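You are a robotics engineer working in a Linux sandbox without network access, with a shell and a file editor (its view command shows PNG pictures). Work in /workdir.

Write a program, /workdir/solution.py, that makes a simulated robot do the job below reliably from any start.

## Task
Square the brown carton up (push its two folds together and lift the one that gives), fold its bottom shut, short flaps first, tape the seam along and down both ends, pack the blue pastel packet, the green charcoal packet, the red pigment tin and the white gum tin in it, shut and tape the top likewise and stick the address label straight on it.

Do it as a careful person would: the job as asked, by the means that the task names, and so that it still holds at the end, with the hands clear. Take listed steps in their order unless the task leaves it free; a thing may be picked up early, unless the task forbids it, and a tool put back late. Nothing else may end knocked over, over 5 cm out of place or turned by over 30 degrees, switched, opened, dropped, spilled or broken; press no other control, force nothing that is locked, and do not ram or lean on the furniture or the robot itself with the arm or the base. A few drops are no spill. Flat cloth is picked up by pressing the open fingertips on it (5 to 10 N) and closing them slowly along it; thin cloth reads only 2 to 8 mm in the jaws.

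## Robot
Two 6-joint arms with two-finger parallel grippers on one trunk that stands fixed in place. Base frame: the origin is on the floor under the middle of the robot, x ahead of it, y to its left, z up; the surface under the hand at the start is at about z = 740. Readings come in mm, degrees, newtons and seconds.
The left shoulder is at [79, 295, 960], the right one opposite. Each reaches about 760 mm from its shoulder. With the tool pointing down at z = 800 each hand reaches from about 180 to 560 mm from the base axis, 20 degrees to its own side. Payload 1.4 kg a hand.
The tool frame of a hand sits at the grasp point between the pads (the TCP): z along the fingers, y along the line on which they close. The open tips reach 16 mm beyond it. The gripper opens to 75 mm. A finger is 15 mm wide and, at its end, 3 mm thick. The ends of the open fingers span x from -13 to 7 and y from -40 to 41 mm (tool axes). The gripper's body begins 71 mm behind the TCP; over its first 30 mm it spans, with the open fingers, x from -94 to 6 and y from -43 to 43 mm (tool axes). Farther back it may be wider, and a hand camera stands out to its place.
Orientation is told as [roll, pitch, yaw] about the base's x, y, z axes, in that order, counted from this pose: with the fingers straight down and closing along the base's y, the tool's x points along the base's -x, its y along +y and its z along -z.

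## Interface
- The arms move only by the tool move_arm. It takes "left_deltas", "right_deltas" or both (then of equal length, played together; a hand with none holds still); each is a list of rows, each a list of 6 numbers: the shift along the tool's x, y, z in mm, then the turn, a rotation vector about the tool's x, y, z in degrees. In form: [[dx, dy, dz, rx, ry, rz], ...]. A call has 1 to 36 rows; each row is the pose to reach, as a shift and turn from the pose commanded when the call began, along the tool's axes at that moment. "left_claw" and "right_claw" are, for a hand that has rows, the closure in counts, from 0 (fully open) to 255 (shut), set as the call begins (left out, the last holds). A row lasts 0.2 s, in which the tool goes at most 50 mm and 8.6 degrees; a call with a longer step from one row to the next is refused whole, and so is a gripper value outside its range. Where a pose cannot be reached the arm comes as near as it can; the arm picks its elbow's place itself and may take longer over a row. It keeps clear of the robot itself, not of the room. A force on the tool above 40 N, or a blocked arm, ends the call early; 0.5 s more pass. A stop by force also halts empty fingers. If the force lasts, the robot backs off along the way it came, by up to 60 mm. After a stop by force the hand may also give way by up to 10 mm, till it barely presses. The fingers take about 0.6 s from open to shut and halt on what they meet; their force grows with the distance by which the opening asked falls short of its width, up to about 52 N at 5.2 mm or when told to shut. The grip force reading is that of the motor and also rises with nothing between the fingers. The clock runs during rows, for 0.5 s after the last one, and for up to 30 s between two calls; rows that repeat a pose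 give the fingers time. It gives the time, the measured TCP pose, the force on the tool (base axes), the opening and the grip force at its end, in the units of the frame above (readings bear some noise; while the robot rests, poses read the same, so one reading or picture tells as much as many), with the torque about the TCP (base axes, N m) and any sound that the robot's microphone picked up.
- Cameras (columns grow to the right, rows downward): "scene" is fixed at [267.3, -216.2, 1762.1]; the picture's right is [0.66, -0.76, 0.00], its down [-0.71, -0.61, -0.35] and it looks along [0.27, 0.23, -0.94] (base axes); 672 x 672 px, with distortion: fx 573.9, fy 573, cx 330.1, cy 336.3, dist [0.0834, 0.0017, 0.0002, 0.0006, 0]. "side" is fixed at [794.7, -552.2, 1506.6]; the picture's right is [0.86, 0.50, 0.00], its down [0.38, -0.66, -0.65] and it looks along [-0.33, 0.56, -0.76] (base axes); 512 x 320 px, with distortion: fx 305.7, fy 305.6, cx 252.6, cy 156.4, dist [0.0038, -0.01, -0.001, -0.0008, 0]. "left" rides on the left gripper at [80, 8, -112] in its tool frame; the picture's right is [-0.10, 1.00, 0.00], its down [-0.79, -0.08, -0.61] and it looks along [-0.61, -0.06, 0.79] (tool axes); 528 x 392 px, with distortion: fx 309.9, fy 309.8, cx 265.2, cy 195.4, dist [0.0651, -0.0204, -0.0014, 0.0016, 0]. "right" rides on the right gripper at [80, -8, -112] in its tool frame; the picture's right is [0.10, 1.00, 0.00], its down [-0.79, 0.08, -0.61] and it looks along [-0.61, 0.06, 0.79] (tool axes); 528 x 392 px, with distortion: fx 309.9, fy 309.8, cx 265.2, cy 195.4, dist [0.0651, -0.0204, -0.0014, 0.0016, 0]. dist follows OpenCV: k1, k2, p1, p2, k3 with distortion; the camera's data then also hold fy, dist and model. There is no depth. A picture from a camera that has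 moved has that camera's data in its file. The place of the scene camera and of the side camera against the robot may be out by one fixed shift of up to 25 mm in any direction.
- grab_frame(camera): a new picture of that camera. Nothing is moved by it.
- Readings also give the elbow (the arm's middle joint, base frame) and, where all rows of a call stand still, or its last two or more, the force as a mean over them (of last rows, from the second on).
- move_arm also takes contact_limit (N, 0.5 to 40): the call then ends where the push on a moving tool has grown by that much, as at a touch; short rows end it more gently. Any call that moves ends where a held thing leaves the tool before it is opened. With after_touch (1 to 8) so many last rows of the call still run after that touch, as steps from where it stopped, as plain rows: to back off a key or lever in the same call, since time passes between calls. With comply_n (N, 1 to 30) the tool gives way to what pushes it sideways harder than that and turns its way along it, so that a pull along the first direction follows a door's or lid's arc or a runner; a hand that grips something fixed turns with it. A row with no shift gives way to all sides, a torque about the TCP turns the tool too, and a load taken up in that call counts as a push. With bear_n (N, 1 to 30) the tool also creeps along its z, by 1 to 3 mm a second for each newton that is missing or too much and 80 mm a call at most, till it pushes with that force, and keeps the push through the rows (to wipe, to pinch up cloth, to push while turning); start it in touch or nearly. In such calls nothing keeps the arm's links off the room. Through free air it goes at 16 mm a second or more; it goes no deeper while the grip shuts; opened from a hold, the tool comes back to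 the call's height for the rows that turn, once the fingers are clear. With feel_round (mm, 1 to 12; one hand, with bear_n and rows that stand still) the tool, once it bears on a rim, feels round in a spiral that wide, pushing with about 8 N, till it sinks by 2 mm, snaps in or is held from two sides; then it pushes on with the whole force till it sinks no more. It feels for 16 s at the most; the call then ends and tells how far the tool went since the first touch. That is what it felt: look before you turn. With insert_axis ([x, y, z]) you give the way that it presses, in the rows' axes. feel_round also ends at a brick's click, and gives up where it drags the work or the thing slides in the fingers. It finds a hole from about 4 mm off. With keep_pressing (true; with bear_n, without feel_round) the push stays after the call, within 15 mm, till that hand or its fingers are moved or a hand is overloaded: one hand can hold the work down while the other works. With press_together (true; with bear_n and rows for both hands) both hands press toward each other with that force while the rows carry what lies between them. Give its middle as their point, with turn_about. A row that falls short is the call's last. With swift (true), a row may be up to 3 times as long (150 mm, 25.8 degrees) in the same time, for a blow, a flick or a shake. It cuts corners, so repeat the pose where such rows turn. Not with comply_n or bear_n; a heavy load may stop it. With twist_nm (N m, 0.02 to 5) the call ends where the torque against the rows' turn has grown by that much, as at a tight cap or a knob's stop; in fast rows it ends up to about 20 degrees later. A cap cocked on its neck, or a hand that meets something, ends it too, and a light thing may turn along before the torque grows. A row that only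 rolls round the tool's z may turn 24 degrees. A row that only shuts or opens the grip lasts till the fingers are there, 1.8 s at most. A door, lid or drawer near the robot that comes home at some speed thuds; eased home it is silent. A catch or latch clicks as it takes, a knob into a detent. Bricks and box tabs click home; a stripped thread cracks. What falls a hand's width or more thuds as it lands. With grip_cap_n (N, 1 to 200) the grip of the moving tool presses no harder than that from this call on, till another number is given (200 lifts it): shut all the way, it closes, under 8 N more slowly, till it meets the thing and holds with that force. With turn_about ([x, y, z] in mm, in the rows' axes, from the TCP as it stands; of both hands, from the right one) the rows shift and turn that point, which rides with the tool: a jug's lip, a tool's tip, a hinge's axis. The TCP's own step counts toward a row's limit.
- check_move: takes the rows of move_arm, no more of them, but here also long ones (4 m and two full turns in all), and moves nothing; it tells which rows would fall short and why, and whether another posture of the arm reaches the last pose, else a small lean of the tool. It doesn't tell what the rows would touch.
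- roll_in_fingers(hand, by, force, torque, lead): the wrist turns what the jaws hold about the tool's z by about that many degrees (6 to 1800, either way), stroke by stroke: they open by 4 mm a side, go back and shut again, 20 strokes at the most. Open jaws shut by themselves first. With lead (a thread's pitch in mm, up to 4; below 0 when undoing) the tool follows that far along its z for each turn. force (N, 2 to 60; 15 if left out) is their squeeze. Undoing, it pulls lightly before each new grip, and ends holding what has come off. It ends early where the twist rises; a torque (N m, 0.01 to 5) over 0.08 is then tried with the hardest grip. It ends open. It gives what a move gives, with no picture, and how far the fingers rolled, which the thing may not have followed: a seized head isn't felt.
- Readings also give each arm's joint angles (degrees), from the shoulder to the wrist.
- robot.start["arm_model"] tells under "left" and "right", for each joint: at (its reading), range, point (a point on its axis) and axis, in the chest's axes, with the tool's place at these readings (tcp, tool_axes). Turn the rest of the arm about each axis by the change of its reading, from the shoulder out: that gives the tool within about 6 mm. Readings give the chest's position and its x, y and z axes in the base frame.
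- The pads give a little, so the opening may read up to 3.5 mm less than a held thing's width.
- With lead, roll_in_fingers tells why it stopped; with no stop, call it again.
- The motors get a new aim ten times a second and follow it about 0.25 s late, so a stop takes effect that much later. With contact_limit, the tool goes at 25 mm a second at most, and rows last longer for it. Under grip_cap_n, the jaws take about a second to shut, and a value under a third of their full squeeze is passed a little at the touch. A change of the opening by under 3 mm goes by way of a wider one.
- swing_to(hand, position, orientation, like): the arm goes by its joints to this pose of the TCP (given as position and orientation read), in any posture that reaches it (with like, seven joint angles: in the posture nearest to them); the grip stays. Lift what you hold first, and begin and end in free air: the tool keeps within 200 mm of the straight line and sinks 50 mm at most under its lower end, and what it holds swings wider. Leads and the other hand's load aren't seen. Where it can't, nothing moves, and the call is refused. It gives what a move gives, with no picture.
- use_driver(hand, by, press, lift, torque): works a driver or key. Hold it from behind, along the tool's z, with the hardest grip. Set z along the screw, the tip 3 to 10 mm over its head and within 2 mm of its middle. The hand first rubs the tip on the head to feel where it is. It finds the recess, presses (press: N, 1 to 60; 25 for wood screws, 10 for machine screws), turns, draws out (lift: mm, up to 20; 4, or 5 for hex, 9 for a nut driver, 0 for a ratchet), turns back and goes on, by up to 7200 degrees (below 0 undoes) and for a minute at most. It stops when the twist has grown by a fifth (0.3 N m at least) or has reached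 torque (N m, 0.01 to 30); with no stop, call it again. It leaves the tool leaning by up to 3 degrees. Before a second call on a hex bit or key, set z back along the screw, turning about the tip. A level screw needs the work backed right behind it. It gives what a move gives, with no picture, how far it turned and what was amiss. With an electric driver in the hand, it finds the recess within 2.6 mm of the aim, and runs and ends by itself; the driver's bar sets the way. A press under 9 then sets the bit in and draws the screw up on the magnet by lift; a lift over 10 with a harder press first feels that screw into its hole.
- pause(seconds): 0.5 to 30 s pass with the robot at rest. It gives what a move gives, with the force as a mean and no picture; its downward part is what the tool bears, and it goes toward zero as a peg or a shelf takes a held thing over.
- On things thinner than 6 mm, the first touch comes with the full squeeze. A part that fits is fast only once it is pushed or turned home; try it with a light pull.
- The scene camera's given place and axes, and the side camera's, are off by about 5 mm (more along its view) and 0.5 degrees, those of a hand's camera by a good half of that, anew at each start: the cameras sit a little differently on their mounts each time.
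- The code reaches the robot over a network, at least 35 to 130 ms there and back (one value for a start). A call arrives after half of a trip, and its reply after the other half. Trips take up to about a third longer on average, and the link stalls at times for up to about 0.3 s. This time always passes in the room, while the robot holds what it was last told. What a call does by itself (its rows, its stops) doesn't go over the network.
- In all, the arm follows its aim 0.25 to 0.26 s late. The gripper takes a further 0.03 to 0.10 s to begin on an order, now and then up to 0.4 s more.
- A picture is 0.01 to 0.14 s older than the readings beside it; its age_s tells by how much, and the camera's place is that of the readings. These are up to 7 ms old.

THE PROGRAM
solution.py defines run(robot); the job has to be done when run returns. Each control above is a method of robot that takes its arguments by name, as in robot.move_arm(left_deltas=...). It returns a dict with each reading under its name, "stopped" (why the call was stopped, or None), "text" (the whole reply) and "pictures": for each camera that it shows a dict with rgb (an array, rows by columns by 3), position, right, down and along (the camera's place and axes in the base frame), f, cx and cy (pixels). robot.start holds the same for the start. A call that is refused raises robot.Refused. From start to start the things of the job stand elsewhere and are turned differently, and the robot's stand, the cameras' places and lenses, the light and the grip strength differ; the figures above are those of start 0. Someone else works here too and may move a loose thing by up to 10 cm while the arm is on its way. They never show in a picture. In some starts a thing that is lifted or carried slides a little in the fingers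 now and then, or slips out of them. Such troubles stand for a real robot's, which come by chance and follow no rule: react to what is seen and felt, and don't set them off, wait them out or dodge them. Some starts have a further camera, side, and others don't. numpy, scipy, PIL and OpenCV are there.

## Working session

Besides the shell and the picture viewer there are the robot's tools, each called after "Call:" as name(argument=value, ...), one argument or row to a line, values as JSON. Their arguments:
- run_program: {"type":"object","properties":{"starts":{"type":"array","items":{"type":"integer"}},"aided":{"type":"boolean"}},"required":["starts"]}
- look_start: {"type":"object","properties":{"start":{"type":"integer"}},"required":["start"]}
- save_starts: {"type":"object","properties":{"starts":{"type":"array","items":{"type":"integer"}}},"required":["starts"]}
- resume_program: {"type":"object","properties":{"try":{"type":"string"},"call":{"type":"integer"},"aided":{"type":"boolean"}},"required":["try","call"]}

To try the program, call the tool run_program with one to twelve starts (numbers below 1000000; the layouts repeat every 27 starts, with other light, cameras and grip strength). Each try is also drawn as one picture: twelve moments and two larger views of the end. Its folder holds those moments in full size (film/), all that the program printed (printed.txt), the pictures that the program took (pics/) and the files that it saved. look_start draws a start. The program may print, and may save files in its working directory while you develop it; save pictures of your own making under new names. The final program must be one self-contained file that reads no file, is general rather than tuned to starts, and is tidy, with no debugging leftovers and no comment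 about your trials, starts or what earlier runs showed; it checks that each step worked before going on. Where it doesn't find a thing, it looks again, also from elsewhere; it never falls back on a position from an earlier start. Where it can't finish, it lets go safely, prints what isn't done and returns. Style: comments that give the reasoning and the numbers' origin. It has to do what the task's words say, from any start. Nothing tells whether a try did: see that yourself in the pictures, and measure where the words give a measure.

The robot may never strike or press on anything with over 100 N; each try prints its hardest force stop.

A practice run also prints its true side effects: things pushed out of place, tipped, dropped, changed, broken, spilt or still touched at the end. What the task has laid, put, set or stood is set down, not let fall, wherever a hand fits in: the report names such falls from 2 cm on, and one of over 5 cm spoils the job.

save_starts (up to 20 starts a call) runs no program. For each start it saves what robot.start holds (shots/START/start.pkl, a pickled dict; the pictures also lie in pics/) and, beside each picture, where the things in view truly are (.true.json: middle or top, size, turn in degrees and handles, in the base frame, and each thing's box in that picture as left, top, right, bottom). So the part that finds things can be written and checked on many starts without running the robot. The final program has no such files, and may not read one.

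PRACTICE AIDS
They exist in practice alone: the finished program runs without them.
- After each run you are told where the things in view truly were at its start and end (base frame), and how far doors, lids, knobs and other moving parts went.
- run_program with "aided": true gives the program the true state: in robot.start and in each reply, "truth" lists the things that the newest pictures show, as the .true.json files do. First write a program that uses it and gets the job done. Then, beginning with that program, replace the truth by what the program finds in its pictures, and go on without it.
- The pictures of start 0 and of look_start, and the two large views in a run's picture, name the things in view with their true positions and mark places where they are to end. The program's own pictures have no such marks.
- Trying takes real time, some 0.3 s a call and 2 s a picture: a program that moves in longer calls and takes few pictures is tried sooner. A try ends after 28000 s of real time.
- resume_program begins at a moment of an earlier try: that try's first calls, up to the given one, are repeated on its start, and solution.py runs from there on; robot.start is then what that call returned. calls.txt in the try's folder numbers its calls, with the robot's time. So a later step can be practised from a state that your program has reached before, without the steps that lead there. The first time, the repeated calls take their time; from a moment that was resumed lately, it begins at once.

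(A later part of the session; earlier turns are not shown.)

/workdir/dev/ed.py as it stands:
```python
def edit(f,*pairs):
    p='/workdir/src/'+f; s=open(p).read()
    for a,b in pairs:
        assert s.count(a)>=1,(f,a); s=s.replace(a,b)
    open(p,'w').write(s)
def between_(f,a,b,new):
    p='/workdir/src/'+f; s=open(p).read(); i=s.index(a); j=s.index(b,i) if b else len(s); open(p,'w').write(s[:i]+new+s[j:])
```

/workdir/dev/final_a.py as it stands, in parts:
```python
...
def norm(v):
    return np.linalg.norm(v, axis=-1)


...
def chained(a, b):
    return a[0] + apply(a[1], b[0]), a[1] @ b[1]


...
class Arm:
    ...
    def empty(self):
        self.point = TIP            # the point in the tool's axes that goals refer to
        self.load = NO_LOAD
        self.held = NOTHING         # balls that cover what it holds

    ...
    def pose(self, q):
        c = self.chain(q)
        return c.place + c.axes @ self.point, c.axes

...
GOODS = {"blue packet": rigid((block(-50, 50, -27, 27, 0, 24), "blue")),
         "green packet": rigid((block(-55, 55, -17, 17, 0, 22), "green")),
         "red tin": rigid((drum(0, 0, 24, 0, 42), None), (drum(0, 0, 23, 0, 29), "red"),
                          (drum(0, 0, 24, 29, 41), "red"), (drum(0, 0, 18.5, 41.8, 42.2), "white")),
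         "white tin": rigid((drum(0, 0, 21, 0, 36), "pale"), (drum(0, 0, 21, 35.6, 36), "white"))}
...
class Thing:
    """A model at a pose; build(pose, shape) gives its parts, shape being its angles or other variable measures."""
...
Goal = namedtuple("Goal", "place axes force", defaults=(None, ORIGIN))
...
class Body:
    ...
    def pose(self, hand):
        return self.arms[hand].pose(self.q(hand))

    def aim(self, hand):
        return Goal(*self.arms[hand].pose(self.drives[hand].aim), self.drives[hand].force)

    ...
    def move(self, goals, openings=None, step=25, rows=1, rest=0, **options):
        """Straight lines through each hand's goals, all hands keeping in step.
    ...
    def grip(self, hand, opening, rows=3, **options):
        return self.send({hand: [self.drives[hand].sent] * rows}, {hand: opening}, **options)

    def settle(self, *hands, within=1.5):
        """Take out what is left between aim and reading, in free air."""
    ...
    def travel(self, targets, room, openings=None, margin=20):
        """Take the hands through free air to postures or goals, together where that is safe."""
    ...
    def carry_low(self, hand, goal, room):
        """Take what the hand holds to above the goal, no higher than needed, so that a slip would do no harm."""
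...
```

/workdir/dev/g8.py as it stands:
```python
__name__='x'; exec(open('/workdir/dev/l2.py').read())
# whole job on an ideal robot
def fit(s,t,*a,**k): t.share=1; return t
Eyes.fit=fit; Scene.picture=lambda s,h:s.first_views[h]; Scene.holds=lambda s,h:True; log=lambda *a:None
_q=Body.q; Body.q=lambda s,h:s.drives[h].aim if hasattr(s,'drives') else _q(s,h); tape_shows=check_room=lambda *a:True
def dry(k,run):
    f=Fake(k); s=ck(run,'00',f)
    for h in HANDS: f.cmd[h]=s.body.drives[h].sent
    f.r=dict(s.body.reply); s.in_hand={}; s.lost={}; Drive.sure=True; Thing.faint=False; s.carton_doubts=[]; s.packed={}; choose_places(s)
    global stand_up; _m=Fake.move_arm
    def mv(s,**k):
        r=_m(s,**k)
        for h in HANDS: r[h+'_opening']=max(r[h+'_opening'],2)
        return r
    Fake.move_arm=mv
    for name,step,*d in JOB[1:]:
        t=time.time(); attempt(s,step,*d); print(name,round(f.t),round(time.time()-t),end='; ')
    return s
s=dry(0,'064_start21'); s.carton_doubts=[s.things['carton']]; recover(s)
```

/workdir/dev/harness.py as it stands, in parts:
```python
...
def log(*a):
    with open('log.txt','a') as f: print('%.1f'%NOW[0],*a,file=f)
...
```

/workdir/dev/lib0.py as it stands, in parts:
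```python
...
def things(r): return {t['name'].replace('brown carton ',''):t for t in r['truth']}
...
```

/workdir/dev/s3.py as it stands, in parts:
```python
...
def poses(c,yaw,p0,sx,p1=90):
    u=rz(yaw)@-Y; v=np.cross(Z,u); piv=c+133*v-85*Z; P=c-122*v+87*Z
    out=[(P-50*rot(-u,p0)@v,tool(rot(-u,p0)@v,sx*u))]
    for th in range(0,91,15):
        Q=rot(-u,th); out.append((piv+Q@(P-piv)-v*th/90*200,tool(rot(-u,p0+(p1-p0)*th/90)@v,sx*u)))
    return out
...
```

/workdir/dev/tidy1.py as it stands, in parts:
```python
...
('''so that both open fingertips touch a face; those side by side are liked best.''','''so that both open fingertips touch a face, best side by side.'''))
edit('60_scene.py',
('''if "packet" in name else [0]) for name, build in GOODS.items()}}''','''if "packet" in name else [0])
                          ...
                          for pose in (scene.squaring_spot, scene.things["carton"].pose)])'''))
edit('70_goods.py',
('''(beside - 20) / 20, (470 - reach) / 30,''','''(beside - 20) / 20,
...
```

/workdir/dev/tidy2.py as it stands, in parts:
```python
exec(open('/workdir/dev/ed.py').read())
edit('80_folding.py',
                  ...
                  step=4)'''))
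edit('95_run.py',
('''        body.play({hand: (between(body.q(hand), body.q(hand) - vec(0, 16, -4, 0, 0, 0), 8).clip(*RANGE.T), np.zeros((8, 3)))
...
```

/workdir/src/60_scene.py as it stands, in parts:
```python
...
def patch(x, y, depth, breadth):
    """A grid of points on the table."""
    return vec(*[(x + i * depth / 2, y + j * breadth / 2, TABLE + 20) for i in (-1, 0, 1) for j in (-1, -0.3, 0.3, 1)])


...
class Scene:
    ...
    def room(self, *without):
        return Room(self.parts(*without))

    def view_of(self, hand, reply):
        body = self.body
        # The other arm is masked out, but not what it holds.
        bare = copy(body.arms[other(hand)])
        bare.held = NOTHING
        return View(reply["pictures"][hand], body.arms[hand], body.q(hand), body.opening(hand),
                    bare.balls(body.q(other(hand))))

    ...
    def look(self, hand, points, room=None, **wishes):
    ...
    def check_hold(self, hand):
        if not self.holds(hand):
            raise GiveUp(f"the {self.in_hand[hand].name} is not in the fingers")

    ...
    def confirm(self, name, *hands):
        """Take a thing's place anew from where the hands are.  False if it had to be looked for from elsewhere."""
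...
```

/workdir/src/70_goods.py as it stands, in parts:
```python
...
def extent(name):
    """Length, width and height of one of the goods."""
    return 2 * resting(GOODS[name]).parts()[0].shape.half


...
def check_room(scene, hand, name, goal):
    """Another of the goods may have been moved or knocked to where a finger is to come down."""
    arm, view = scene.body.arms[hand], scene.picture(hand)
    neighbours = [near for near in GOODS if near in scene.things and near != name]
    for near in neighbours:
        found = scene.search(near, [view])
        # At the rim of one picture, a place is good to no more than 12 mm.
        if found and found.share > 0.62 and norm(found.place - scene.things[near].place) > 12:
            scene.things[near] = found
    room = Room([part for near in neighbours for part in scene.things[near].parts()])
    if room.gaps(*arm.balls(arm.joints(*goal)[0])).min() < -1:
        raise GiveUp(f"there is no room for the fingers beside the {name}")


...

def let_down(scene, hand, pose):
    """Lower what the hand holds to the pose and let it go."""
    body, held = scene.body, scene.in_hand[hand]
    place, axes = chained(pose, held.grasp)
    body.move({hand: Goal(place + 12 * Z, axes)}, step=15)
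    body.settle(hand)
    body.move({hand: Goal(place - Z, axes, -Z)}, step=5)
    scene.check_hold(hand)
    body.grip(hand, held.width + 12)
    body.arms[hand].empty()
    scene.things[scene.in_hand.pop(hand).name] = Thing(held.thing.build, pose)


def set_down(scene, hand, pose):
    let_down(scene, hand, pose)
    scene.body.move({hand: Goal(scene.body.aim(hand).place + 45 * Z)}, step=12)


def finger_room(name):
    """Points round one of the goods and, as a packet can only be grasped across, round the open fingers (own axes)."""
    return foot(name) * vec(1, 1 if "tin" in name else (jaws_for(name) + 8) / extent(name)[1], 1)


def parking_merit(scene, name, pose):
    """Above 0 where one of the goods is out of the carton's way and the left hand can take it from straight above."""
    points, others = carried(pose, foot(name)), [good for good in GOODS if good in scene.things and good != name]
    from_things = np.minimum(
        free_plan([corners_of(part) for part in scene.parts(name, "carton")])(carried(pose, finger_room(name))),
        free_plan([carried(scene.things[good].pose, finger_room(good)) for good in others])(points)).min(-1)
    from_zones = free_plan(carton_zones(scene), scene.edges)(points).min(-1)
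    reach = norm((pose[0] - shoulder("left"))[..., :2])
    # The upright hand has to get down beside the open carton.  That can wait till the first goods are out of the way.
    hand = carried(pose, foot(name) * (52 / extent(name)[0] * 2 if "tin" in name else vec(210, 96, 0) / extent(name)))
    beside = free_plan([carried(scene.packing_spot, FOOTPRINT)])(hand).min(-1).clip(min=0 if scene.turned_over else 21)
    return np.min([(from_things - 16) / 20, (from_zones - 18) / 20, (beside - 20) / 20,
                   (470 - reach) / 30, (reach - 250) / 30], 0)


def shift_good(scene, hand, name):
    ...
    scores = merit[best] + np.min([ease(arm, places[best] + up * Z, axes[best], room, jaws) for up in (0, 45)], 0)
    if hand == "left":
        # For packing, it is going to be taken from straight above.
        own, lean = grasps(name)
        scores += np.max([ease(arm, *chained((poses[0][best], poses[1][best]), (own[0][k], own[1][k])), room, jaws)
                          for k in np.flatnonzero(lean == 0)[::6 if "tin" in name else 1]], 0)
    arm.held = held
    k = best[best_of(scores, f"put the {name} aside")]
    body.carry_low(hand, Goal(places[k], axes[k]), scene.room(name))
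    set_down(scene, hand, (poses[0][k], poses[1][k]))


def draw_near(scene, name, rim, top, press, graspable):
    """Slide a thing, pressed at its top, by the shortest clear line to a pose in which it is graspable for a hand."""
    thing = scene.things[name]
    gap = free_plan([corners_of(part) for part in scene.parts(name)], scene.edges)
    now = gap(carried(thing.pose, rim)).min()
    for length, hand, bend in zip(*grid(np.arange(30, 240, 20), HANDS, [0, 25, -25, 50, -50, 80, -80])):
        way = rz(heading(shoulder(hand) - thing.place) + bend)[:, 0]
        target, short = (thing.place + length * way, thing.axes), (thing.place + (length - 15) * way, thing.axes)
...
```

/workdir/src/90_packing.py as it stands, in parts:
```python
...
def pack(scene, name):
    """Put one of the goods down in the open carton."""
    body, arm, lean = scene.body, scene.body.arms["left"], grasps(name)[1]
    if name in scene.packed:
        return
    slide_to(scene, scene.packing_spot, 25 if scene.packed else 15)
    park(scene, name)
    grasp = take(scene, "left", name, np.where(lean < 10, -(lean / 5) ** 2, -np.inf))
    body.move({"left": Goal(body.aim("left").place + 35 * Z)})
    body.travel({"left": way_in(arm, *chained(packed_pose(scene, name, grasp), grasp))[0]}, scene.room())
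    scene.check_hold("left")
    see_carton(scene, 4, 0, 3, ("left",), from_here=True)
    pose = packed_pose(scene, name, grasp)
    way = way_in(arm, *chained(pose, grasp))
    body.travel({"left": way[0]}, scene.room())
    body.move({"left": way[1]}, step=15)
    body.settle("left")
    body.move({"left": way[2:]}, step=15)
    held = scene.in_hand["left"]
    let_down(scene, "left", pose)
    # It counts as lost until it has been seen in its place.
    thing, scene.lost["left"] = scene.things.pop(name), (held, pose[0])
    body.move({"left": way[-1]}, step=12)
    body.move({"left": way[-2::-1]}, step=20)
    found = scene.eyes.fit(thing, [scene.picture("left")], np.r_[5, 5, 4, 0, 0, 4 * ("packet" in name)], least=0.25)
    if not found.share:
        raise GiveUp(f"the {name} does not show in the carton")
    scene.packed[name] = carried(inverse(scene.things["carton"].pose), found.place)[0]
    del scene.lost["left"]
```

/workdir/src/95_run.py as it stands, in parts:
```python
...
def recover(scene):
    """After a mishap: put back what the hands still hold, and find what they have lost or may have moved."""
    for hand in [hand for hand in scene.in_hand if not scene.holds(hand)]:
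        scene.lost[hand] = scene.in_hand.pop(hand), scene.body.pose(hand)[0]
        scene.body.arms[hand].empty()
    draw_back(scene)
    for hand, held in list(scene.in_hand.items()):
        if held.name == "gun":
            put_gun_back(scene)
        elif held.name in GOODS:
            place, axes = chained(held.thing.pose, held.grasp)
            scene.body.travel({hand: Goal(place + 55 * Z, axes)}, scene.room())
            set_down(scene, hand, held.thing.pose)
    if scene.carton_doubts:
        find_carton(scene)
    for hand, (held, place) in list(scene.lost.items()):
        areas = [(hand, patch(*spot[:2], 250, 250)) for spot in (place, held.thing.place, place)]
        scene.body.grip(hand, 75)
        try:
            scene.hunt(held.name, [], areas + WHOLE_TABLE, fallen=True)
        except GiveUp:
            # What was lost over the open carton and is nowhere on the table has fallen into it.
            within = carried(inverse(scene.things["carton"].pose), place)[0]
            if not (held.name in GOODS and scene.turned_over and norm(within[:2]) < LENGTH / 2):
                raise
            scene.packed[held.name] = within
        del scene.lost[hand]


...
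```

```bash
cd /workdir; cat > dev/e1.py <<'EOF'
exec(open('/workdir/dev/ed.py').read())
between_('70_goods.py','def let_down(','def finger_room','''def let_down(scene, hand, pose):
    """Lower what the hand holds to the pose.  False if it came down on something: none of the goods is under 22 mm."""
    body = scene.body
    place, axes = chained(pose, scene.in_hand[hand].grasp)
    body.move({hand: Goal(place + 12 * Z, axes)}, step=15)
    body.settle(hand)
    body.move({hand: Goal(place - Z, axes, -Z)}, step=5)
    scene.check_hold(hand)
    return body.pose(hand)[0][2] < place[2] + 11


def let_go(scene, hand, pose):
    body, held = scene.body, scene.in_hand[hand]
    body.grip(hand, held.width + 12)
    body.arms[hand].empty()
    scene.things[scene.in_hand.pop(hand).name] = Thing(held.thing.build, pose)


def leave(scene, hand, pose):
    let_go(scene, hand, pose)
    scene.body.move({hand: Goal(scene.body.aim(hand).place + 45 * Z)}, step=12)


def put_back(scene, hand):
    """Return one of the goods to where it was taken from."""
    held = scene.in_hand[hand]
    place, axes = chained(held.thing.pose, held.grasp)
    scene.body.travel({hand: Goal(place + 55 * Z, axes)}, scene.room())
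    let_down(scene, hand, held.thing.pose)
    leave(scene, hand, held.thing.pose)


''')
edit('70_goods.py',('''    body.carry_low(hand, Goal(places[k], axes[k]), scene.room(name))
    set_down(scene, hand, (poses[0][k], poses[1][k]))
''','''    body.carry_low(hand, Goal(places[k], axes[k]), scene.room(name))
    if let_down(scene, hand, (poses[0][k], poses[1][k])):
        return leave(scene, hand, (poses[0][k], poses[1][k]))
    # One of the others has been moved to that place, from 10 cm away at the most.
    body.move({hand: Goal(places[k] + 75 * Z)}, step=12)
    put_back(scene, hand)
    for near in scene.others_than(name):
        if norm(scene.things[near].place - poses[0][k]) < 100 + extent(near)[0] / 2 + extent(name)[0] / 2:
            scene.look(hand, patch(*scene.things[near].place[:2], 200, 200))
            scene.confirm(near, hand)
'''),
('''    neighbours = [near for near in GOODS if near in scene.things and near != name]
''','''    neighbours = scene.others_than(name)
'''),
('''[good for good in GOODS if good in scene.things and good != name]''','''scene.others_than(name)'''))
edit('60_scene.py',('''    def view_of(self''','''    def others_than(self, name):
        """The other goods that lie on the table."""
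        return [good for good in GOODS if good in self.things and good != name]

    def view_of(self'''))
edit('90_packing.py',('''    let_down(scene, "left", pose)
''','''    let_down(scene, "left", pose)
    let_go(scene, "left", pose)
'''))
edit('95_run.py',('''            place, axes = chained(held.thing.pose, held.grasp)
            scene.body.travel({hand: Goal(place + 55 * Z, axes)}, scene.room())
            set_down(scene, hand, held.thing.pose)
''','''            put_back(scene, hand)
'''))
EOF
python dev/e1.py; cat >> dev/flow.py <<'EOF'
_ld=let_down
def let_down(s,h,pose):
    r=_ld(s,h,pose); log('let_down',h,s.in_hand[h].name,r,round(s.body.pose(h)[0][2]-chained(pose,s.in_hand[h].grasp)[0][2],1)); return r
EOF
python build.py; (time python dev/g8.py) 2>&1 | tail -5; ./mk.sh "stages(s)"
```

```text
clear the table 74 3; square the carton up 123 1; stand the carton up 147 1; fold the short bottom flaps 193 6; fold the long bottom flaps 243 3; tape the bottom 364 3; turn the carton over 435 2; pack the blue packet 462 0; pack the green packet 490 0; pack the red tin 518 0; pack the white tin 548 0; fold the short top flaps 614 6; fold the long top flaps 661 3; tape the top 766 2; put the gun back 783 0; lay the label on 902 2; press the label on 955 0; 
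real	0m34.678s
user	0m29.998s
sys	0m4.827s
```

Call:
run_program(
  starts=[1006,1004,1007,1008,1010,1002,1009,1011,80,81,82,83],
  aided=true,
)

```text
start 1006: the program ran to its end; ended at 1406 s after 770 calls; force stops 0; side effects: none; picture: runs/091_start1006/film.png
truly, at the start (base frame, mm): brown carton middle [405.0, -65.0, 742.0], turned -90.0 degrees; blue pastel packet middle [365.0, 145.0, 752.0], turned -87.0 degrees; brown carton inside top [360.0, -65.0, 828.0], turned -90.0 degrees; green charcoal packet middle [285.0, 150.0, 751.0], turned -94.0 degrees; red pigment tin middle [587.0, 13.0, 761.0], turned -66.0 degrees; white gum tin middle [331.0, 257.0, 758.0], turned -75.0 degrees; address label middle [570.0, 155.0, 815.0], turned -90.0 degrees; brown carton front bottom flap middle [311.0, -65.0, 742.0], turned to 0.0 degrees (shut 90.0, open 0.0); brown carton left bottom flap middle [315.0, -30.0, 749.0], turned to 0.0 degrees (shut 90.0, open 0.0); brown carton back bottom flap middle [311.0, -235.0, 752.0], turned to 0.0 degrees (shut 90.0, open 0.0); brown carton left wall middle [405.0, -30.0, 749.0], turned to 2.0 degrees (shut 90.0, open 0.0); brown carton back wall middle [405.0, -235.0, 752.0], turned to 178.0 degrees (shut 90.0, open 0.0); brown carton right bottom flap middle [315.0, -270.0, 745.0], turned to -0.0 degrees (shut 90.0, open 0.0); brown carton right wall middle [405.0, -270.0, 745.0], turned to 2.0 degrees (shut 90.0, open 0.0); brown carton front top flap middle [499.0, -65.0, 742.0], turned to 0.0 degrees (shut 90.0, open 0.0); brown carton left top flap middle [495.0, -30.0, 749.0], turned to 0.0 degrees (shut 90.0, open 0.0)
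truly, at the end (base frame, mm): brown carton middle [547.0, -44.0, 792.0], turned -50.0 degrees; blue pastel packet middle [510.0, -83.0, 759.0], turned -44.0 degrees; brown carton inside top [481.0, -100.0, 748.0], turned -50.0 degrees; green charcoal packet middle [467.0, -132.0, 758.0], turned -49.0 degrees; red pigment tin middle [508.0, -80.0, 792.0], turned -151.0 degrees; white gum tin middle [458.0, -130.0, 787.0], turned -127.0 degrees; address label middle [454.0, -126.0, 845.0], turned -140.0 degrees; brown carton back top flap middle [452.0, -133.0, 843.0], turned to 90.3 degrees (shut 90.0, open 0.0); brown carton left top flap middle [433.0, -41.0, 835.0], turned to 95.7 degrees (shut 90.0, open 0.0); brown carton front top flap middle [514.0, -72.0, 843.0], turned to 90.1 degrees (shut 90.0, open 0.0); brown carton back wall middle [418.0, -160.0, 792.0], turned to 92.3 degrees (shut 90.0, open 0.0); brown carton left wall middle [405.0, -9.0, 792.0], turned to 87.7 degrees (shut 90.0, open 0.0); brown carton right top flap middle [533.0, -164.0, 830.0], turned to 102.2 degrees (shut 90.0, open 0.0); brown carton left bottom flap middle [434.0, -41.0, 745.0], turned to 89.7 degrees (shut 90.0, open 0.0); brown carton back bottom flap middle [452.0, -133.0, 742.0], turned to 90.0 degrees (shut 90.0, open 0.0); brown carton front bottom flap middle [514.0, -72.0, 742.0], turned to 90.0 degrees (shut 90.0, open 0.0)
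truly, parts that move: brown carton front bottom flap turns from 90 (shut) to 0 (open) degrees: 0 at the start, -8.5 to 90.5 on the way, 90 at the end; brown carton left bottom flap turns from 90 (shut) to 0 (open) degrees: 0 at the start, 0 to 161.1 on the way, 89.7 at the end; brown carton back bottom flap turns from 90 (shut) to 0 (open) degrees: 0 at the start, -23.2 to 90.5 on the way, 90 at the end; brown carton left wall turns from 90 (shut) to 0 (open) degrees: 2 at the start, 2 to 135 on the way, 87.7 at the end; brown carton back wall turns from 90 (shut) to 0 (open) degrees: 178 at the start, 45 to 178 on the way, 92.3 at the end; brown carton right bottom flap turns from 90 (shut) to 0 (open) degrees: -0 at the start, -0 to 165.1 on the way, 89.7 at the end; brown carton right wall turns from 90 (shut) to 0 (open) degrees: 2 at the start, 2 to 135 on the way, 87.7 at the end; brown carton front top flap turns from 90 (shut) to 0 (open) degrees: 0 at the start, -7.6 to 90.4 on the way, 90.1 at the end
a move was stopped: stopped in row 3 (left hand): the held thing left the tool; the commanded pose is now the measured one; trying again

start 1004: the program ran to its end; ended at 1488 s after 854 calls; force stops 0; side effects: none; picture: runs/091_start1004/film.png
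truly, at the start (base frame, mm): brown carton middle [515.0, -101.0, 742.0], turned -89.0 degrees; blue pastel packet middle [484.0, 115.0, 752.0], turned 65.0 degrees; brown carton inside top [470.0, -102.0, 828.0], turned -89.0 degrees; green charcoal packet middle [400.0, 133.0, 751.0], turned 95.0 degrees; red pigment tin middle [655.0, 101.0, 761.0], turned -96.0 degrees; white gum tin middle [640.0, 170.0, 758.0], turned -20.0 degrees; address label middle [763.0, 154.0, 815.0], turned -55.0 degrees; brown carton left bottom flap middle [425.0, -67.0, 749.0], turned to 0.0 degrees (shut 90.0, open 0.0); brown carton front bottom flap middle [421.0, -102.0, 742.0], turned to 0.0 degrees (shut 90.0, open 0.0); brown carton left wall middle [515.0, -66.0, 749.0], turned to 2.0 degrees (shut 90.0, open 0.0); brown carton back bottom flap middle [423.0, -272.0, 752.0], turned to 0.0 degrees (shut 90.0, open 0.0); brown carton right bottom flap middle [427.0, -307.0, 745.0], turned to -0.0 degrees (shut 90.0, open 0.0); brown carton back wall middle [517.0, -271.0, 752.0], turned to 178.0 degrees (shut 90.0, open 0.0); brown carton left top flap middle [604.0, -65.0, 749.0], turned to 0.0 degrees (shut 90.0, open 0.0); brown carton right wall middle [517.0, -306.0, 745.0], turned to 2.0 degrees (shut 90.0, open 0.0); brown carton front top flap middle [609.0, -100.0, 742.0], turned to 0.0 degrees (shut 90.0, open 0.0)
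truly, at the end (base frame, mm): brown carton middle [537.0, -83.0, 792.0], turned -39.0 degrees; blue pastel packet middle [501.0, -114.0, 759.0], turned -42.0 degrees; brown carton inside top [482.0, -150.0, 748.0], turned -39.0 degrees; green charcoal packet middle [464.0, -183.0, 758.0], turned -39.0 degrees; red pigment tin middle [509.0, -126.0, 792.0], turned 53.0 degrees; white gum tin middle [464.0, -181.0, 787.0], turned -77.0 degrees; address label middle [459.0, -182.0, 845.0], turned -129.0 degrees; brown carton back top flap middle [459.0, -188.0, 843.0], turned to 90.2 degrees (shut 90.0, open 0.0); brown carton back wall middle [432.0, -221.0, 792.0], turned to 92.3 degrees (shut 90.0, open 0.0); brown carton right top flap middle [545.0, -204.0, 833.0], turned to 98.4 degrees (shut 90.0, open 0.0); brown carton front top flap middle [509.0, -116.0, 843.0], turned to 90.2 degrees (shut 90.0, open 0.0); brown carton left top flap middle [424.0, -101.0, 834.0], turned to 97.5 degrees (shut 90.0, open 0.0); brown carton right wall middle [579.0, -229.0, 792.0], turned to 87.7 degrees (shut 90.0, open 0.0); brown carton back bottom flap middle [459.0, -188.0, 742.0], turned to 90.0 degrees (shut 90.0, open 0.0); brown carton left wall middle [390.0, -75.0, 792.0], turned to 87.7 degrees (shut 90.0, open 0.0); brown carton front bottom flap middle [509.0, -116.0, 742.0], turned to 90.0 degrees (shut 90.0, open 0.0)
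truly, parts that move: brown carton left bottom flap turns from 90 (shut) to 0 (open) degrees: 0 at the start, 0 to 162.3 on the way, 89.7 at the end; brown carton front bottom flap turns from 90 (shut) to 0 (open) degrees: 0 at the start, -5.6 to 90.4 on the way, 90 at the end; brown carton left wall turns from 90 (shut) to 0 (open) degrees: 2 at the start, 2 to 135 on the way, 87.7 at the end; brown carton back bottom flap turns from 90 (shut) to 0 (open) degrees: 0 at the start, -21.8 to 90.5 on the way, 90 at the end; brown carton right bottom flap turns from 90 (shut) to 0 (open) degrees: -0 at the start, -0 to 163.9 on the way, 89.7 at the end; brown carton back wall turns from 90 (shut) to 0 (open) degrees: 178 at the start, 45 to 178 on the way, 92.3 at the end; brown carton left top flap turns from 90 (shut) to 0 (open) degrees: 0 at the start, 0 to 161.8 on the way, 97.5 at the end; brown carton right wall turns from 90 (shut) to 0 (open) degrees: 2 at the start, 2 to 135 on the way, 87.7 at the end
the green packet is not in the fingers; trying again
a move was stopped: stopped in row 1 (right hand): the held thing left the tool; the commanded pose is now the measured one; trying again
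a move through free air was stopped; trying again

start 1007: the program ran to its end; ended at 1449 s after 793 calls; force stops 0; side effects: none; picture: runs/091_start1007/film.png
truly, at the start (base frame, mm): brown carton middle [446.0, -180.0, 742.0], turned -78.0 degrees; blue pastel packet middle [469.0, 41.0, 752.0], turned -90.0 degrees; brown carton inside top [403.0, -189.0, 828.0], turned -78.0 degrees; green charcoal packet middle [380.0, 20.0, 751.0], turned 56.0 degrees; red pigment tin middle [734.0, -86.0, 761.0], turned -86.0 degrees; white gum tin middle [549.0, 23.0, 758.0], turned 138.0 degrees; address label middle [659.0, 73.0, 815.0], turned -120.0 degrees; brown carton left bottom flap middle [351.0, -165.0, 749.0], turned to 0.0 degrees (shut 90.0, open 0.0); brown carton front bottom flap middle [355.0, -200.0, 742.0], turned to 0.0 degrees (shut 90.0, open 0.0); brown carton left wall middle [439.0, -146.0, 749.0], turned to 2.0 degrees (shut 90.0, open 0.0); brown carton back bottom flap middle [391.0, -366.0, 752.0], turned to 0.0 degrees (shut 90.0, open 0.0); brown carton right bottom flap middle [402.0, -399.0, 745.0], turned to -0.0 degrees (shut 90.0, open 0.0); brown carton left top flap middle [527.0, -126.0, 749.0], turned to 0.0 degrees (shut 90.0, open 0.0); brown carton back wall middle [483.0, -346.0, 752.0], turned to 178.0 degrees (shut 90.0, open 0.0); brown carton front top flap middle [538.0, -160.0, 742.0], turned to 0.0 degrees (shut 90.0, open 0.0); brown carton back top flap middle [574.0, -326.0, 752.0], turned to 0.0 degrees (shut 90.0, open 0.0)
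truly, at the end (base frame, mm): brown carton middle [510.0, -27.0, 792.0], turned -40.0 degrees; blue pastel packet middle [489.0, -77.0, 758.0], turned 143.0 degrees; brown carton inside top [455.0, -94.0, 748.0], turned -40.0 degrees; green charcoal packet middle [446.0, -129.0, 758.0], turned -41.0 degrees; red pigment tin middle [472.0, -65.0, 790.0], turned -67.0 degrees; white gum tin middle [435.0, -124.0, 787.0], turned 96.0 degrees; address label middle [432.0, -120.0, 845.0], turned -129.0 degrees; brown carton left top flap middle [397.0, -44.0, 832.0], turned to 99.7 degrees (shut 90.0, open 0.0); brown carton left wall middle [363.0, -17.0, 792.0], turned to 88.0 degrees (shut 90.0, open 0.0); brown carton front top flap middle [483.0, -60.0, 843.0], turned to 90.2 degrees (shut 90.0, open 0.0); brown carton back top flap middle [431.0, -131.0, 843.0], turned to 90.1 degrees (shut 90.0, open 0.0); brown carton left bottom flap middle [397.0, -44.0, 745.0], turned to 89.7 degrees (shut 90.0, open 0.0); brown carton back wall middle [403.0, -164.0, 792.0], turned to 92.0 degrees (shut 90.0, open 0.0); brown carton front bottom flap middle [483.0, -60.0, 742.0], turned to 90.0 degrees (shut 90.0, open 0.0); brown carton back bottom flap middle [431.0, -131.0, 742.0], turned to 90.0 degrees (shut 90.0, open 0.0); brown carton right wall middle [550.0, -174.0, 792.0], turned to 88.0 degrees (shut 90.0, open 0.0)
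truly, parts that move: brown carton left bottom flap turns from 90 (shut) to 0 (open) degrees: 0 at the start, 0 to 161.2 on the way, 89.7 at the end; brown carton front bottom flap turns from 90 (shut) to 0 (open) degrees: 0 at the start, -6.4 to 90.5 on the way, 90 at the end; brown carton left wall turns from 90 (shut) to 0 (open) degrees: 2 at the start, 2 to 135 on the way, 88 at the end; brown carton back bottom flap turns from 90 (shut) to 0 (open) degrees: 0 at the start, -27.4 to 90.5 on the way, 90 at the end; brown carton right bottom flap turns from 90 (shut) to 0 (open) degrees: -0 at the start, -0 to 163.1 on the way, 89.7 at the end; brown carton left top flap turns from 90 (shut) to 0 (open) degrees: 0 at the start, 0 to 165.5 on the way, 99.7 at the end; brown carton back wall turns from 90 (shut) to 0 (open) degrees: 178 at the start, 45 to 178 on the way, 92 at the end; brown carton front top flap turns from 90 (shut) to 0 (open) degrees: 0 at the start, -5.9 to 90.5 on the way, 90.2 at the end
a move was stopped: stopped in row 11 (left hand): the held thing left the tool; the commanded pose is now the measured one; trying again

start 1008: the program ran to its end; ended at 1414 s after 793 calls; force stops 0; side effects: none; picture: runs/091_start1008/film.png
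truly, at the start (base frame, mm): brown carton middle [407.0, -191.0, 742.0], turned -63.0 degrees; blue pastel packet middle [366.0, 185.0, 752.0], turned -74.0 degrees; brown carton inside top [367.0, -211.0, 828.0], turned -63.0 degrees; green charcoal packet middle [365.0, 54.0, 751.0], turned -69.0 degrees; red pigment tin middle [585.0, 180.0, 761.0], turned -159.0 degrees; white gum tin middle [510.0, 24.0, 758.0], turned 119.0 degrees; address label middle [685.0, 26.0, 815.0], turned -98.0 degrees; brown carton left bottom flap middle [311.0, -200.0, 749.0], turned to 0.0 degrees (shut 90.0, open 0.0); brown carton left wall middle [391.0, -159.0, 749.0], turned to 2.0 degrees (shut 90.0, open 0.0); brown carton front bottom flap middle [323.0, -233.0, 742.0], turned to 0.0 degrees (shut 90.0, open 0.0); brown carton left top flap middle [472.0, -119.0, 749.0], turned to 0.0 degrees (shut 90.0, open 0.0); brown carton front top flap middle [491.0, -148.0, 742.0], turned to 0.0 degrees (shut 90.0, open 0.0); brown carton back bottom flap middle [400.0, -385.0, 752.0], turned to 0.0 degrees (shut 90.0, open 0.0); brown carton back wall middle [484.0, -342.0, 752.0], turned to 178.0 degrees (shut 90.0, open 0.0); brown carton right bottom flap middle [419.0, -414.0, 745.0], turned to -0.0 degrees (shut 90.0, open 0.0); brown carton back top flap middle [567.0, -300.0, 752.0], turned to 0.0 degrees (shut 90.0, open 0.0)
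truly, at the end (base frame, mm): brown carton middle [504.0, -145.0, 792.0], turned -52.0 degrees; blue pastel packet middle [468.0, -194.0, 758.0], turned -48.0 degrees; brown carton inside top [436.0, -199.0, 748.0], turned -52.0 degrees; green charcoal packet middle [419.0, -233.0, 758.0], turned 129.0 degrees; red pigment tin middle [462.0, -179.0, 790.0], turned 155.0 degrees; white gum tin middle [412.0, -224.0, 787.0], turned 68.0 degrees; address label middle [410.0, -221.0, 845.0], turned -141.0 degrees; brown carton left top flap middle [390.0, -138.0, 832.0], turned to 98.9 degrees (shut 90.0, open 0.0); brown carton back top flap middle [406.0, -231.0, 843.0], turned to 90.2 degrees (shut 90.0, open 0.0); brown carton left wall middle [362.0, -106.0, 792.0], turned to 87.7 degrees (shut 90.0, open 0.0); brown carton front top flap middle [470.0, -172.0, 843.0], turned to 90.2 degrees (shut 90.0, open 0.0); brown carton back wall middle [372.0, -257.0, 792.0], turned to 92.3 degrees (shut 90.0, open 0.0); brown carton left bottom flap middle [391.0, -138.0, 745.0], turned to 89.7 degrees (shut 90.0, open 0.0); brown carton back bottom flap middle [406.0, -231.0, 742.0], turned to 90.0 degrees (shut 90.0, open 0.0); brown carton front bottom flap middle [470.0, -172.0, 742.0], turned to 90.0 degrees (shut 90.0, open 0.0); brown carton right bottom flap middle [486.0, -264.0, 745.0], turned to 89.7 degrees (shut 90.0, open 0.0)
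truly, parts that move: brown carton left bottom flap turns from 90 (shut) to 0 (open) degrees: 0 at the start, 0 to 165.1 on the way, 89.7 at the end; brown carton left wall turns from 90 (shut) to 0 (open) degrees: 2 at the start, 2 to 135 on the way, 87.7 at the end; brown carton front bottom flap turns from 90 (shut) to 0 (open) degrees: 0 at the start, -7 to 90.5 on the way, 90 at the end; brown carton left top flap turns from 90 (shut) to 0 (open) degrees: 0 at the start, 0 to 164 on the way, 98.9 at the end; brown carton front top flap turns from 90 (shut) to 0 (open) degrees: 0 at the start, -7.1 to 90.5 on the way, 90.2 at the end; brown carton back bottom flap turns from 90 (shut) to 0 (open) degrees: 0 at the start, -28.7 to 90.5 on the way, 90 at the end; brown carton back wall turns from 90 (shut) to 0 (open) degrees: 178 at the start, 45 to 178 on the way, 92.3 at the end; brown carton right bottom flap turns from 90 (shut) to 0 (open) degrees: -0 at the start, -0 to 165.8 on the way, 89.7 at the end

start 1010: the program ran to its end; ended at 1275 s after 710 calls; force stops 0; side effects: none; picture: runs/091_start1010/film.png
truly, at the start (base frame, mm): brown carton middle [470.0, -51.0, 742.0], turned -75.0 degrees; blue pastel packet middle [494.0, 321.0, 752.0], turned -180.0 degrees; brown carton inside top [427.0, -63.0, 828.0], turned -75.0 degrees; green charcoal packet middle [387.0, 198.0, 751.0], turned -89.0 degrees; red pigment tin middle [471.0, 215.0, 761.0], turned -36.0 degrees; white gum tin middle [574.0, 146.0, 758.0], turned -13.0 degrees; address label middle [675.0, 204.0, 815.0], turned -114.0 degrees; brown carton left bottom flap middle [374.0, -41.0, 749.0], turned to 0.0 degrees (shut 90.0, open 0.0); brown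 carton front bottom flap middle [379.0, -75.0, 742.0], turned to 0.0 degrees (shut 90.0, open 0.0); brown carton left wall middle [460.0, -17.0, 749.0], turned to 2.0 degrees (shut 90.0, open 0.0); brown carton back bottom flap middle [423.0, -239.0, 752.0], turned to 0.0 degrees (shut 90.0, open 0.0); brown carton right bottom flap middle [436.0, -272.0, 745.0], turned to -0.0 degrees (shut 90.0, open 0.0); brown carton back wall middle [514.0, -215.0, 752.0], turned to 178.0 degrees (shut 90.0, open 0.0); brown carton left top flap middle [547.0, 6.0, 749.0], turned to 0.0 degrees (shut 90.0, open 0.0); brown carton front top flap middle [560.0, -27.0, 742.0], turned to 0.0 degrees (shut 90.0, open 0.0); brown carton right wall middle [523.0, -249.0, 745.0], turned to 2.0 degrees (shut 90.0, open 0.0)
truly, at the end (base frame, mm): brown carton middle [535.0, -1.0, 792.0], turned -45.0 degrees; blue pastel packet middle [510.0, -49.0, 758.0], turned 136.0 degrees; brown carton inside top [475.0, -62.0, 748.0], turned -45.0 degrees; green charcoal packet middle [468.0, -94.0, 758.0], turned 134.0 degrees; red pigment tin middle [500.0, -41.0, 790.0], turned -95.0 degrees; white gum tin middle [454.0, -91.0, 787.0], turned 22.0 degrees; address label middle [445.0, -91.0, 845.0], turned -135.0 degrees; brown carton back top flap middle [449.0, -98.0, 843.0], turned to 90.3 degrees (shut 90.0, open 0.0); brown carton right top flap middle [532.0, -122.0, 831.0], turned to 100.3 degrees (shut 90.0, open 0.0); brown carton back wall middle [418.0, -129.0, 792.0], turned to 92.3 degrees (shut 90.0, open 0.0); brown carton right wall middle [564.0, -150.0, 792.0], turned to 87.7 degrees (shut 90.0, open 0.0); brown carton front top flap middle [505.0, -31.0, 843.0], turned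 to 90.2 degrees (shut 90.0, open 0.0); brown carton left top flap middle [422.0, -8.0, 833.0], turned to 98.2 degrees (shut 90.0, open 0.0); brown carton back bottom flap middle [449.0, -98.0, 742.0], turned to 90.0 degrees (shut 90.0, open 0.0); brown carton front bottom flap middle [505.0, -31.0, 742.0], turned to 90.0 degrees (shut 90.0, open 0.0); brown carton left wall middle [390.0, 21.0, 792.0], turned to 87.7 degrees (shut 90.0, open 0.0)
truly, parts that move: brown carton left bottom flap turns from 90 (shut) to 0 (open) degrees: 0 at the start, 0 to 163 on the way, 89.7 at the end; brown carton front bottom flap turns from 90 (shut) to 0 (open) degrees: 0 at the start, -5.4 to 90.5 on the way, 90 at the end; brown carton left wall turns from 90 (shut) to 0 (open) degrees: 2 at the start, 2 to 135 on the way, 87.7 at the end; brown carton back bottom flap turns from 90 (shut) to 0 (open) degrees: 0 at the start, -22.5 to 90.5 on the way, 90 at the end; brown carton right bottom flap turns from 90 (shut) to 0 (open) degrees: -0 at the start, -0 to 167.6 on the way, 89.7 at the end; brown carton back wall turns from 90 (shut) to 0 (open) degrees: 178 at the start, 45 to 178 on the way, 92.3 at the end; brown carton left top flap turns from 90 (shut) to 0 (open) degrees: 0 at the start, 0 to 162.7 on the way, 98.2 at the end; brown carton front top flap turns from 90 (shut) to 0 (open) degrees: 0 at the start, -7.5 to 90.5 on the way, 90.2 at the end
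the white tin was no longer in its place; trying again

start 1002: the program ran to its end; ended at 1338 s after 727 calls; force stops 0; side effects: none; picture: runs/091_start1002/film.png
truly, at the start (base frame, mm): brown carton middle [459.0, -98.0, 742.0], turned -93.0 degrees; blue pastel packet middle [471.0, 99.0, 752.0], turned 3.0 degrees; brown carton inside top [415.0, -96.0, 828.0], turned -93.0 degrees; green charcoal packet middle [336.0, 248.0, 751.0], turned -19.0 degrees; red pigment tin middle [568.0, 267.0, 761.0], turned 103.0 degrees; white gum tin middle [444.0, 240.0, 758.0], turned 175.0 degrees; address label middle [620.0, 155.0, 815.0], turned -90.0 degrees; brown carton left bottom flap middle [371.0, -59.0, 749.0], turned to 0.0 degrees (shut 90.0, open 0.0); brown carton front bottom flap middle [365.0, -94.0, 742.0], turned to 0.0 degrees (shut 90.0, open 0.0); brown carton left wall middle [461.0, -63.0, 749.0], turned to 2.0 degrees (shut 90.0, open 0.0); brown carton back bottom flap middle [357.0, -263.0, 752.0], turned to 0.0 degrees (shut 90.0, open 0.0); brown carton right bottom flap middle [359.0, -298.0, 745.0], turned to -0.0 degrees (shut 90.0, open 0.0); brown carton back wall middle [451.0, -268.0, 752.0], turned to 178.0 degrees (shut 90.0, open 0.0); brown carton left top flap middle [551.0, -67.0, 749.0], turned to 0.0 degrees (shut 90.0, open 0.0); brown carton right wall middle [449.0, -303.0, 745.0], turned to 2.0 degrees (shut 90.0, open 0.0); brown carton front top flap middle [553.0, -103.0, 742.0], turned to 0.0 degrees (shut 90.0, open 0.0)
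truly, at the end (base frame, mm): brown carton middle [525.0, -42.0, 792.0], turned -39.0 degrees; blue pastel packet middle [507.0, -92.0, 758.0], turned -38.0 degrees; brown carton inside top [470.0, -109.0, 748.0], turned -39.0 degrees; green charcoal packet middle [471.0, -144.0, 757.0], turned -39.0 degrees; red pigment tin middle [493.0, -86.0, 790.0], turned 64.0 degrees; address label middle [446.0, -139.0, 845.0], turned -128.0 degrees; brown carton back top flap middle [447.0, -146.0, 843.0], turned to 90.0 degrees (shut 90.0, open 0.0); brown carton back wall middle [420.0, -180.0, 792.0], turned to 91.9 degrees (shut 90.0, open 0.0); brown carton left top flap middle [411.0, -59.0, 829.0], turned to 103.5 degrees (shut 90.0, open 0.0); brown carton right top flap middle [533.0, -161.0, 839.0], turned to 89.9 degrees (shut 90.0, open 0.0); brown carton front top flap middle [498.0, -75.0, 843.0], turned to 90.1 degrees (shut 90.0, open 0.0); brown carton left wall middle [378.0, -34.0, 792.0], turned to 88.1 degrees (shut 90.0, open 0.0); brown carton back bottom flap middle [447.0, -146.0, 742.0], turned to 90.0 degrees (shut 90.0, open 0.0); brown carton right wall middle [567.0, -188.0, 792.0], turned to 88.1 degrees (shut 90.0, open 0.0); brown carton left bottom flap middle [412.0, -60.0, 749.0], turned to 94.8 degrees (shut 90.0, open 0.0); brown carton right bottom flap middle [533.0, -161.0, 745.0], turned to 89.7 degrees (shut 90.0, open 0.0)
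truly, parts that move: brown carton left bottom flap turns from 90 (shut) to 0 (open) degrees: 0 at the start, 0 to 164.4 on the way, 94.8 at the end; brown carton front bottom flap turns from 90 (shut) to 0 (open) degrees: 0 at the start, -6.5 to 90.5 on the way, 90 at the end; brown carton left wall turns from 90 (shut) to 0 (open) degrees: 2 at the start, 2 to 135 on the way, 88.1 at the end; brown carton back bottom flap turns from 90 (shut) to 0 (open) degrees: 0 at the start, -22.2 to 90.5 on the way, 90 at the end; brown carton right bottom flap turns from 90 (shut) to 0 (open) degrees: -0 at the start, -0 to 162.7 on the way, 89.7 at the end; brown carton back wall turns from 90 (shut) to 0 (open) degrees: 178 at the start, 45 to 178 on the way, 91.9 at the end; brown carton left top flap turns from 90 (shut) to 0 (open) degrees: 0 at the start, 0 to 171.9 on the way, 103.5 at the end; brown carton right wall turns from 90 (shut) to 0 (open) degrees: 2 at the start, 2 to 135 on the way, 88.1 at the end
the blue packet was no longer in its place; trying again

start 1009: the program ran to its end; ended at 1353 s after 745 calls; force stops 0; side effects: none; picture: runs/091_start1009/film.png
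truly, at the start (base frame, mm): brown carton middle [474.0, -148.0, 742.0], turned -106.0 degrees; blue pastel packet middle [386.0, 170.0, 752.0], turned 48.0 degrees; brown carton inside top [432.0, -135.0, 828.0], turned -106.0 degrees; green charcoal packet middle [497.0, 222.0, 751.0], turned 118.0 degrees; red pigment tin middle [610.0, 267.0, 761.0], turned -156.0 degrees; white gum tin middle [293.0, 43.0, 758.0], turned -49.0 degrees; address label middle [682.0, 83.0, 815.0], turned -105.0 degrees; brown carton left bottom flap middle [398.0, -89.0, 749.0], turned to 0.0 degrees (shut 90.0, open 0.0); brown carton front bottom flap middle [384.0, -122.0, 742.0], turned to 0.0 degrees (shut 90.0, open 0.0); brown carton left wall middle [484.0, -114.0, 749.0], turned to 2.0 degrees (shut 90.0, open 0.0); brown carton back bottom flap middle [337.0, -285.0, 752.0], turned to 0.0 degrees (shut 90.0, open 0.0); brown carton right bottom flap middle [331.0, -320.0, 745.0], turned to -0.0 degrees (shut 90.0, open 0.0); brown carton back wall middle [428.0, -311.0, 752.0], turned to 178.0 degrees (shut 90.0, open 0.0); brown carton left top flap middle [571.0, -139.0, 749.0], turned to 0.0 degrees (shut 90.0, open 0.0); brown carton right wall middle [418.0, -345.0, 745.0], turned to 2.0 degrees (shut 90.0, open 0.0); brown carton front top flap middle [565.0, -174.0, 742.0], turned to 0.0 degrees (shut 90.0, open 0.0)
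truly, at the end (base frame, mm): brown carton middle [497.0, -32.0, 792.0], turned -37.0 degrees; brown carton inside top [445.0, -101.0, 748.0], turned -37.0 degrees; green charcoal packet middle [438.0, -129.0, 758.0], turned 143.0 degrees; red pigment tin middle [469.0, -77.0, 790.0], turned 170.0 degrees; white gum tin middle [423.0, -127.0, 787.0], turned -88.0 degrees; address label middle [427.0, -133.0, 845.0], turned -126.0 degrees; brown carton back top flap middle [424.0, -140.0, 843.0], turned to 90.1 degrees (shut 90.0, open 0.0); brown carton back wall middle [398.0, -175.0, 792.0], turned to 92.3 degrees (shut 90.0, open 0.0); brown carton right top flap middle [510.0, -152.0, 831.0], turned to 100.6 degrees (shut 90.0, open 0.0); brown carton left top flap middle [385.0, -54.0, 833.0], turned to 97.8 degrees (shut 90.0, open 0.0); brown carton front top flap middle [471.0, -66.0, 843.0], turned to 90.2 degrees (shut 90.0, open 0.0); brown carton back bottom flap middle [424.0, -140.0, 742.0], turned to 90.0 degrees (shut 90.0, open 0.0); brown carton right wall middle [545.0, -176.0, 792.0], turned to 87.7 degrees (shut 90.0, open 0.0); brown carton left wall middle [350.0, -30.0, 792.0], turned to 87.7 degrees (shut 90.0, open 0.0); brown carton right bottom flap middle [509.0, -152.0, 745.0], turned to 89.7 degrees (shut 90.0, open 0.0); brown carton left bottom flap middle [386.0, -55.0, 745.0], turned to 89.7 degrees (shut 90.0, open 0.0)
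truly, parts that move: brown carton left bottom flap turns from 90 (shut) to 0 (open) degrees: 0 at the start, 0 to 164.3 on the way, 89.7 at the end; brown carton front bottom flap turns from 90 (shut) to 0 (open) degrees: 0 at the start, -3.8 to 90.5 on the way, 90 at the end; brown carton left wall turns from 90 (shut) to 0 (open) degrees: 2 at the start, 2 to 135 on the way, 87.7 at the end; brown carton back bottom flap turns from 90 (shut) to 0 (open) degrees: 0 at the start, -30.5 to 90.5 on the way, 90 at the end; brown carton right bottom flap turns from 90 (shut) to 0 (open) degrees: -0 at the start, -0 to 165.1 on the way, 89.7 at the end; brown carton back wall turns from 90 (shut) to 0 (open) degrees: 178 at the start, 45 to 178 on the way, 92.3 at the end; brown carton left top flap turns from 90 (shut) to 0 (open) degrees: 0 at the start, 0 to 162.1 on the way, 97.8 at the end; brown carton right wall turns from 90 (shut) to 0 (open) degrees: 2 at the start, 2 to 135 on the way, 87.7 at the end

start 1011: the program ran to its end; ended at 1423 s after 801 calls; force stops 0; side effects: none; picture: runs/091_start1011/film.png
truly, at the start (base frame, mm): brown carton middle [408.0, -218.0, 742.0], turned -54.0 degrees; blue pastel packet middle [438.0, 13.0, 752.0], turned -91.0 degrees; brown carton inside top [372.0, -245.0, 828.0], turned -54.0 degrees; green charcoal packet middle [331.0, 89.0, 751.0], turned -118.0 degrees; red pigment tin middle [497.0, 161.0, 761.0], turned -65.0 degrees; white gum tin middle [524.0, -9.0, 758.0], turned -179.0 degrees; address label middle [652.0, 63.0, 815.0], turned -72.0 degrees; brown carton left bottom flap middle [314.0, -243.0, 749.0], turned to 0.0 degrees (shut 90.0, open 0.0); brown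 carton left wall middle [387.0, -190.0, 749.0], turned to 2.0 degrees (shut 90.0, open 0.0); brown carton front bottom flap middle [332.0, -274.0, 742.0], turned to 0.0 degrees (shut 90.0, open 0.0); brown carton left top flap middle [459.0, -137.0, 749.0], turned to 0.0 degrees (shut 90.0, open 0.0); brown carton front top flap middle [483.0, -163.0, 742.0], turned to 0.0 degrees (shut 90.0, open 0.0); brown carton back bottom flap middle [433.0, -411.0, 752.0], turned to 0.0 degrees (shut 90.0, open 0.0); brown carton back wall middle [508.0, -355.0, 752.0], turned to 178.0 degrees (shut 90.0, open 0.0); brown carton back top flap middle [584.0, -300.0, 752.0], turned to 0.0 degrees (shut 90.0, open 0.0); brown carton right bottom flap middle [456.0, -437.0, 745.0], turned to -0.0 degrees (shut 90.0, open 0.0)
truly, at the end (base frame, mm): brown carton middle [479.0, -174.0, 792.0], turned -39.0 degrees; blue pastel packet middle [462.0, -228.0, 758.0], turned -36.0 degrees; brown carton inside top [425.0, -241.0, 748.0], turned -39.0 degrees; green charcoal packet middle [418.0, -274.0, 758.0], turned 142.0 degrees; red pigment tin middle [447.0, -216.0, 790.0], turned -103.0 degrees; white gum tin middle [405.0, -269.0, 787.0], turned -153.0 degrees; address label middle [404.0, -270.0, 845.0], turned -128.0 degrees; brown carton back top flap middle [401.0, -278.0, 843.0], turned to 90.0 degrees (shut 90.0, open 0.0); brown carton right top flap middle [488.0, -292.0, 839.0], turned to 89.7 degrees (shut 90.0, open 0.0); brown carton back wall middle [374.0, -312.0, 792.0], turned to 91.2 degrees (shut 90.0, open 0.0); brown carton front top flap middle [452.0, -207.0, 843.0], turned to 90.0 degrees (shut 90.0, open 0.0); brown carton right wall middle [522.0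, -319.0, 792.0], turned to 88.8 degrees (shut 90.0, open 0.0); brown carton left top flap middle [365.0, -192.0, 829.0], turned to 103.1 degrees (shut 90.0, open 0.0); brown carton back bottom flap middle [401.0, -278.0, 742.0], turned to 90.0 degrees (shut 90.0, open 0.0); brown carton front bottom flap middle [452.0, -207.0, 742.0], turned to 90.0 degrees (shut 90.0, open 0.0); brown carton left wall middle [331.0, -167.0, 792.0], turned to 88.8 degrees (shut 90.0, open 0.0)
truly, parts that move: brown carton left bottom flap turns from 90 (shut) to 0 (open) degrees: 0 at the start, 0 to 163.8 on the way, 89.7 at the end; brown carton left wall turns from 90 (shut) to 0 (open) degrees: 2 at the start, 2 to 135 on the way, 88.8 at the end; brown carton front bottom flap turns from 90 (shut) to 0 (open) degrees: 0 at the start, -8 to 90.5 on the way, 90 at the end; brown carton left top flap turns from 90 (shut) to 0 (open) degrees: 0 at the start, 0 to 171.5 on the way, 103.1 at the end; brown carton front top flap turns from 90 (shut) to 0 (open) degrees: 0 at the start, -4.7 to 90.3 on the way, 90 at the end; brown carton back bottom flap turns from 90 (shut) to 0 (open) degrees: 0 at the start, -22.3 to 90.5 on the way, 90 at the end; brown carton back wall turns from 90 (shut) to 0 (open) degrees: 178 at the start, 45 to 178 on the way, 91.2 at the end; brown carton back top flap turns from 90 (shut) to 0 (open) degrees: 0 at the start, -7.7 to 90.3 on the way, 90 at the end
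a move was stopped: stopped in row 3 (right hand): the arm was blocked (hand on something outside); the commanded pose is now the measured one; trying again
the white tin is not in the fingers; trying again

start 80: the program ran to its end; ended at 1442 s after 788 calls; force stops 0; side effects: none; picture: runs/091_start80/film.png
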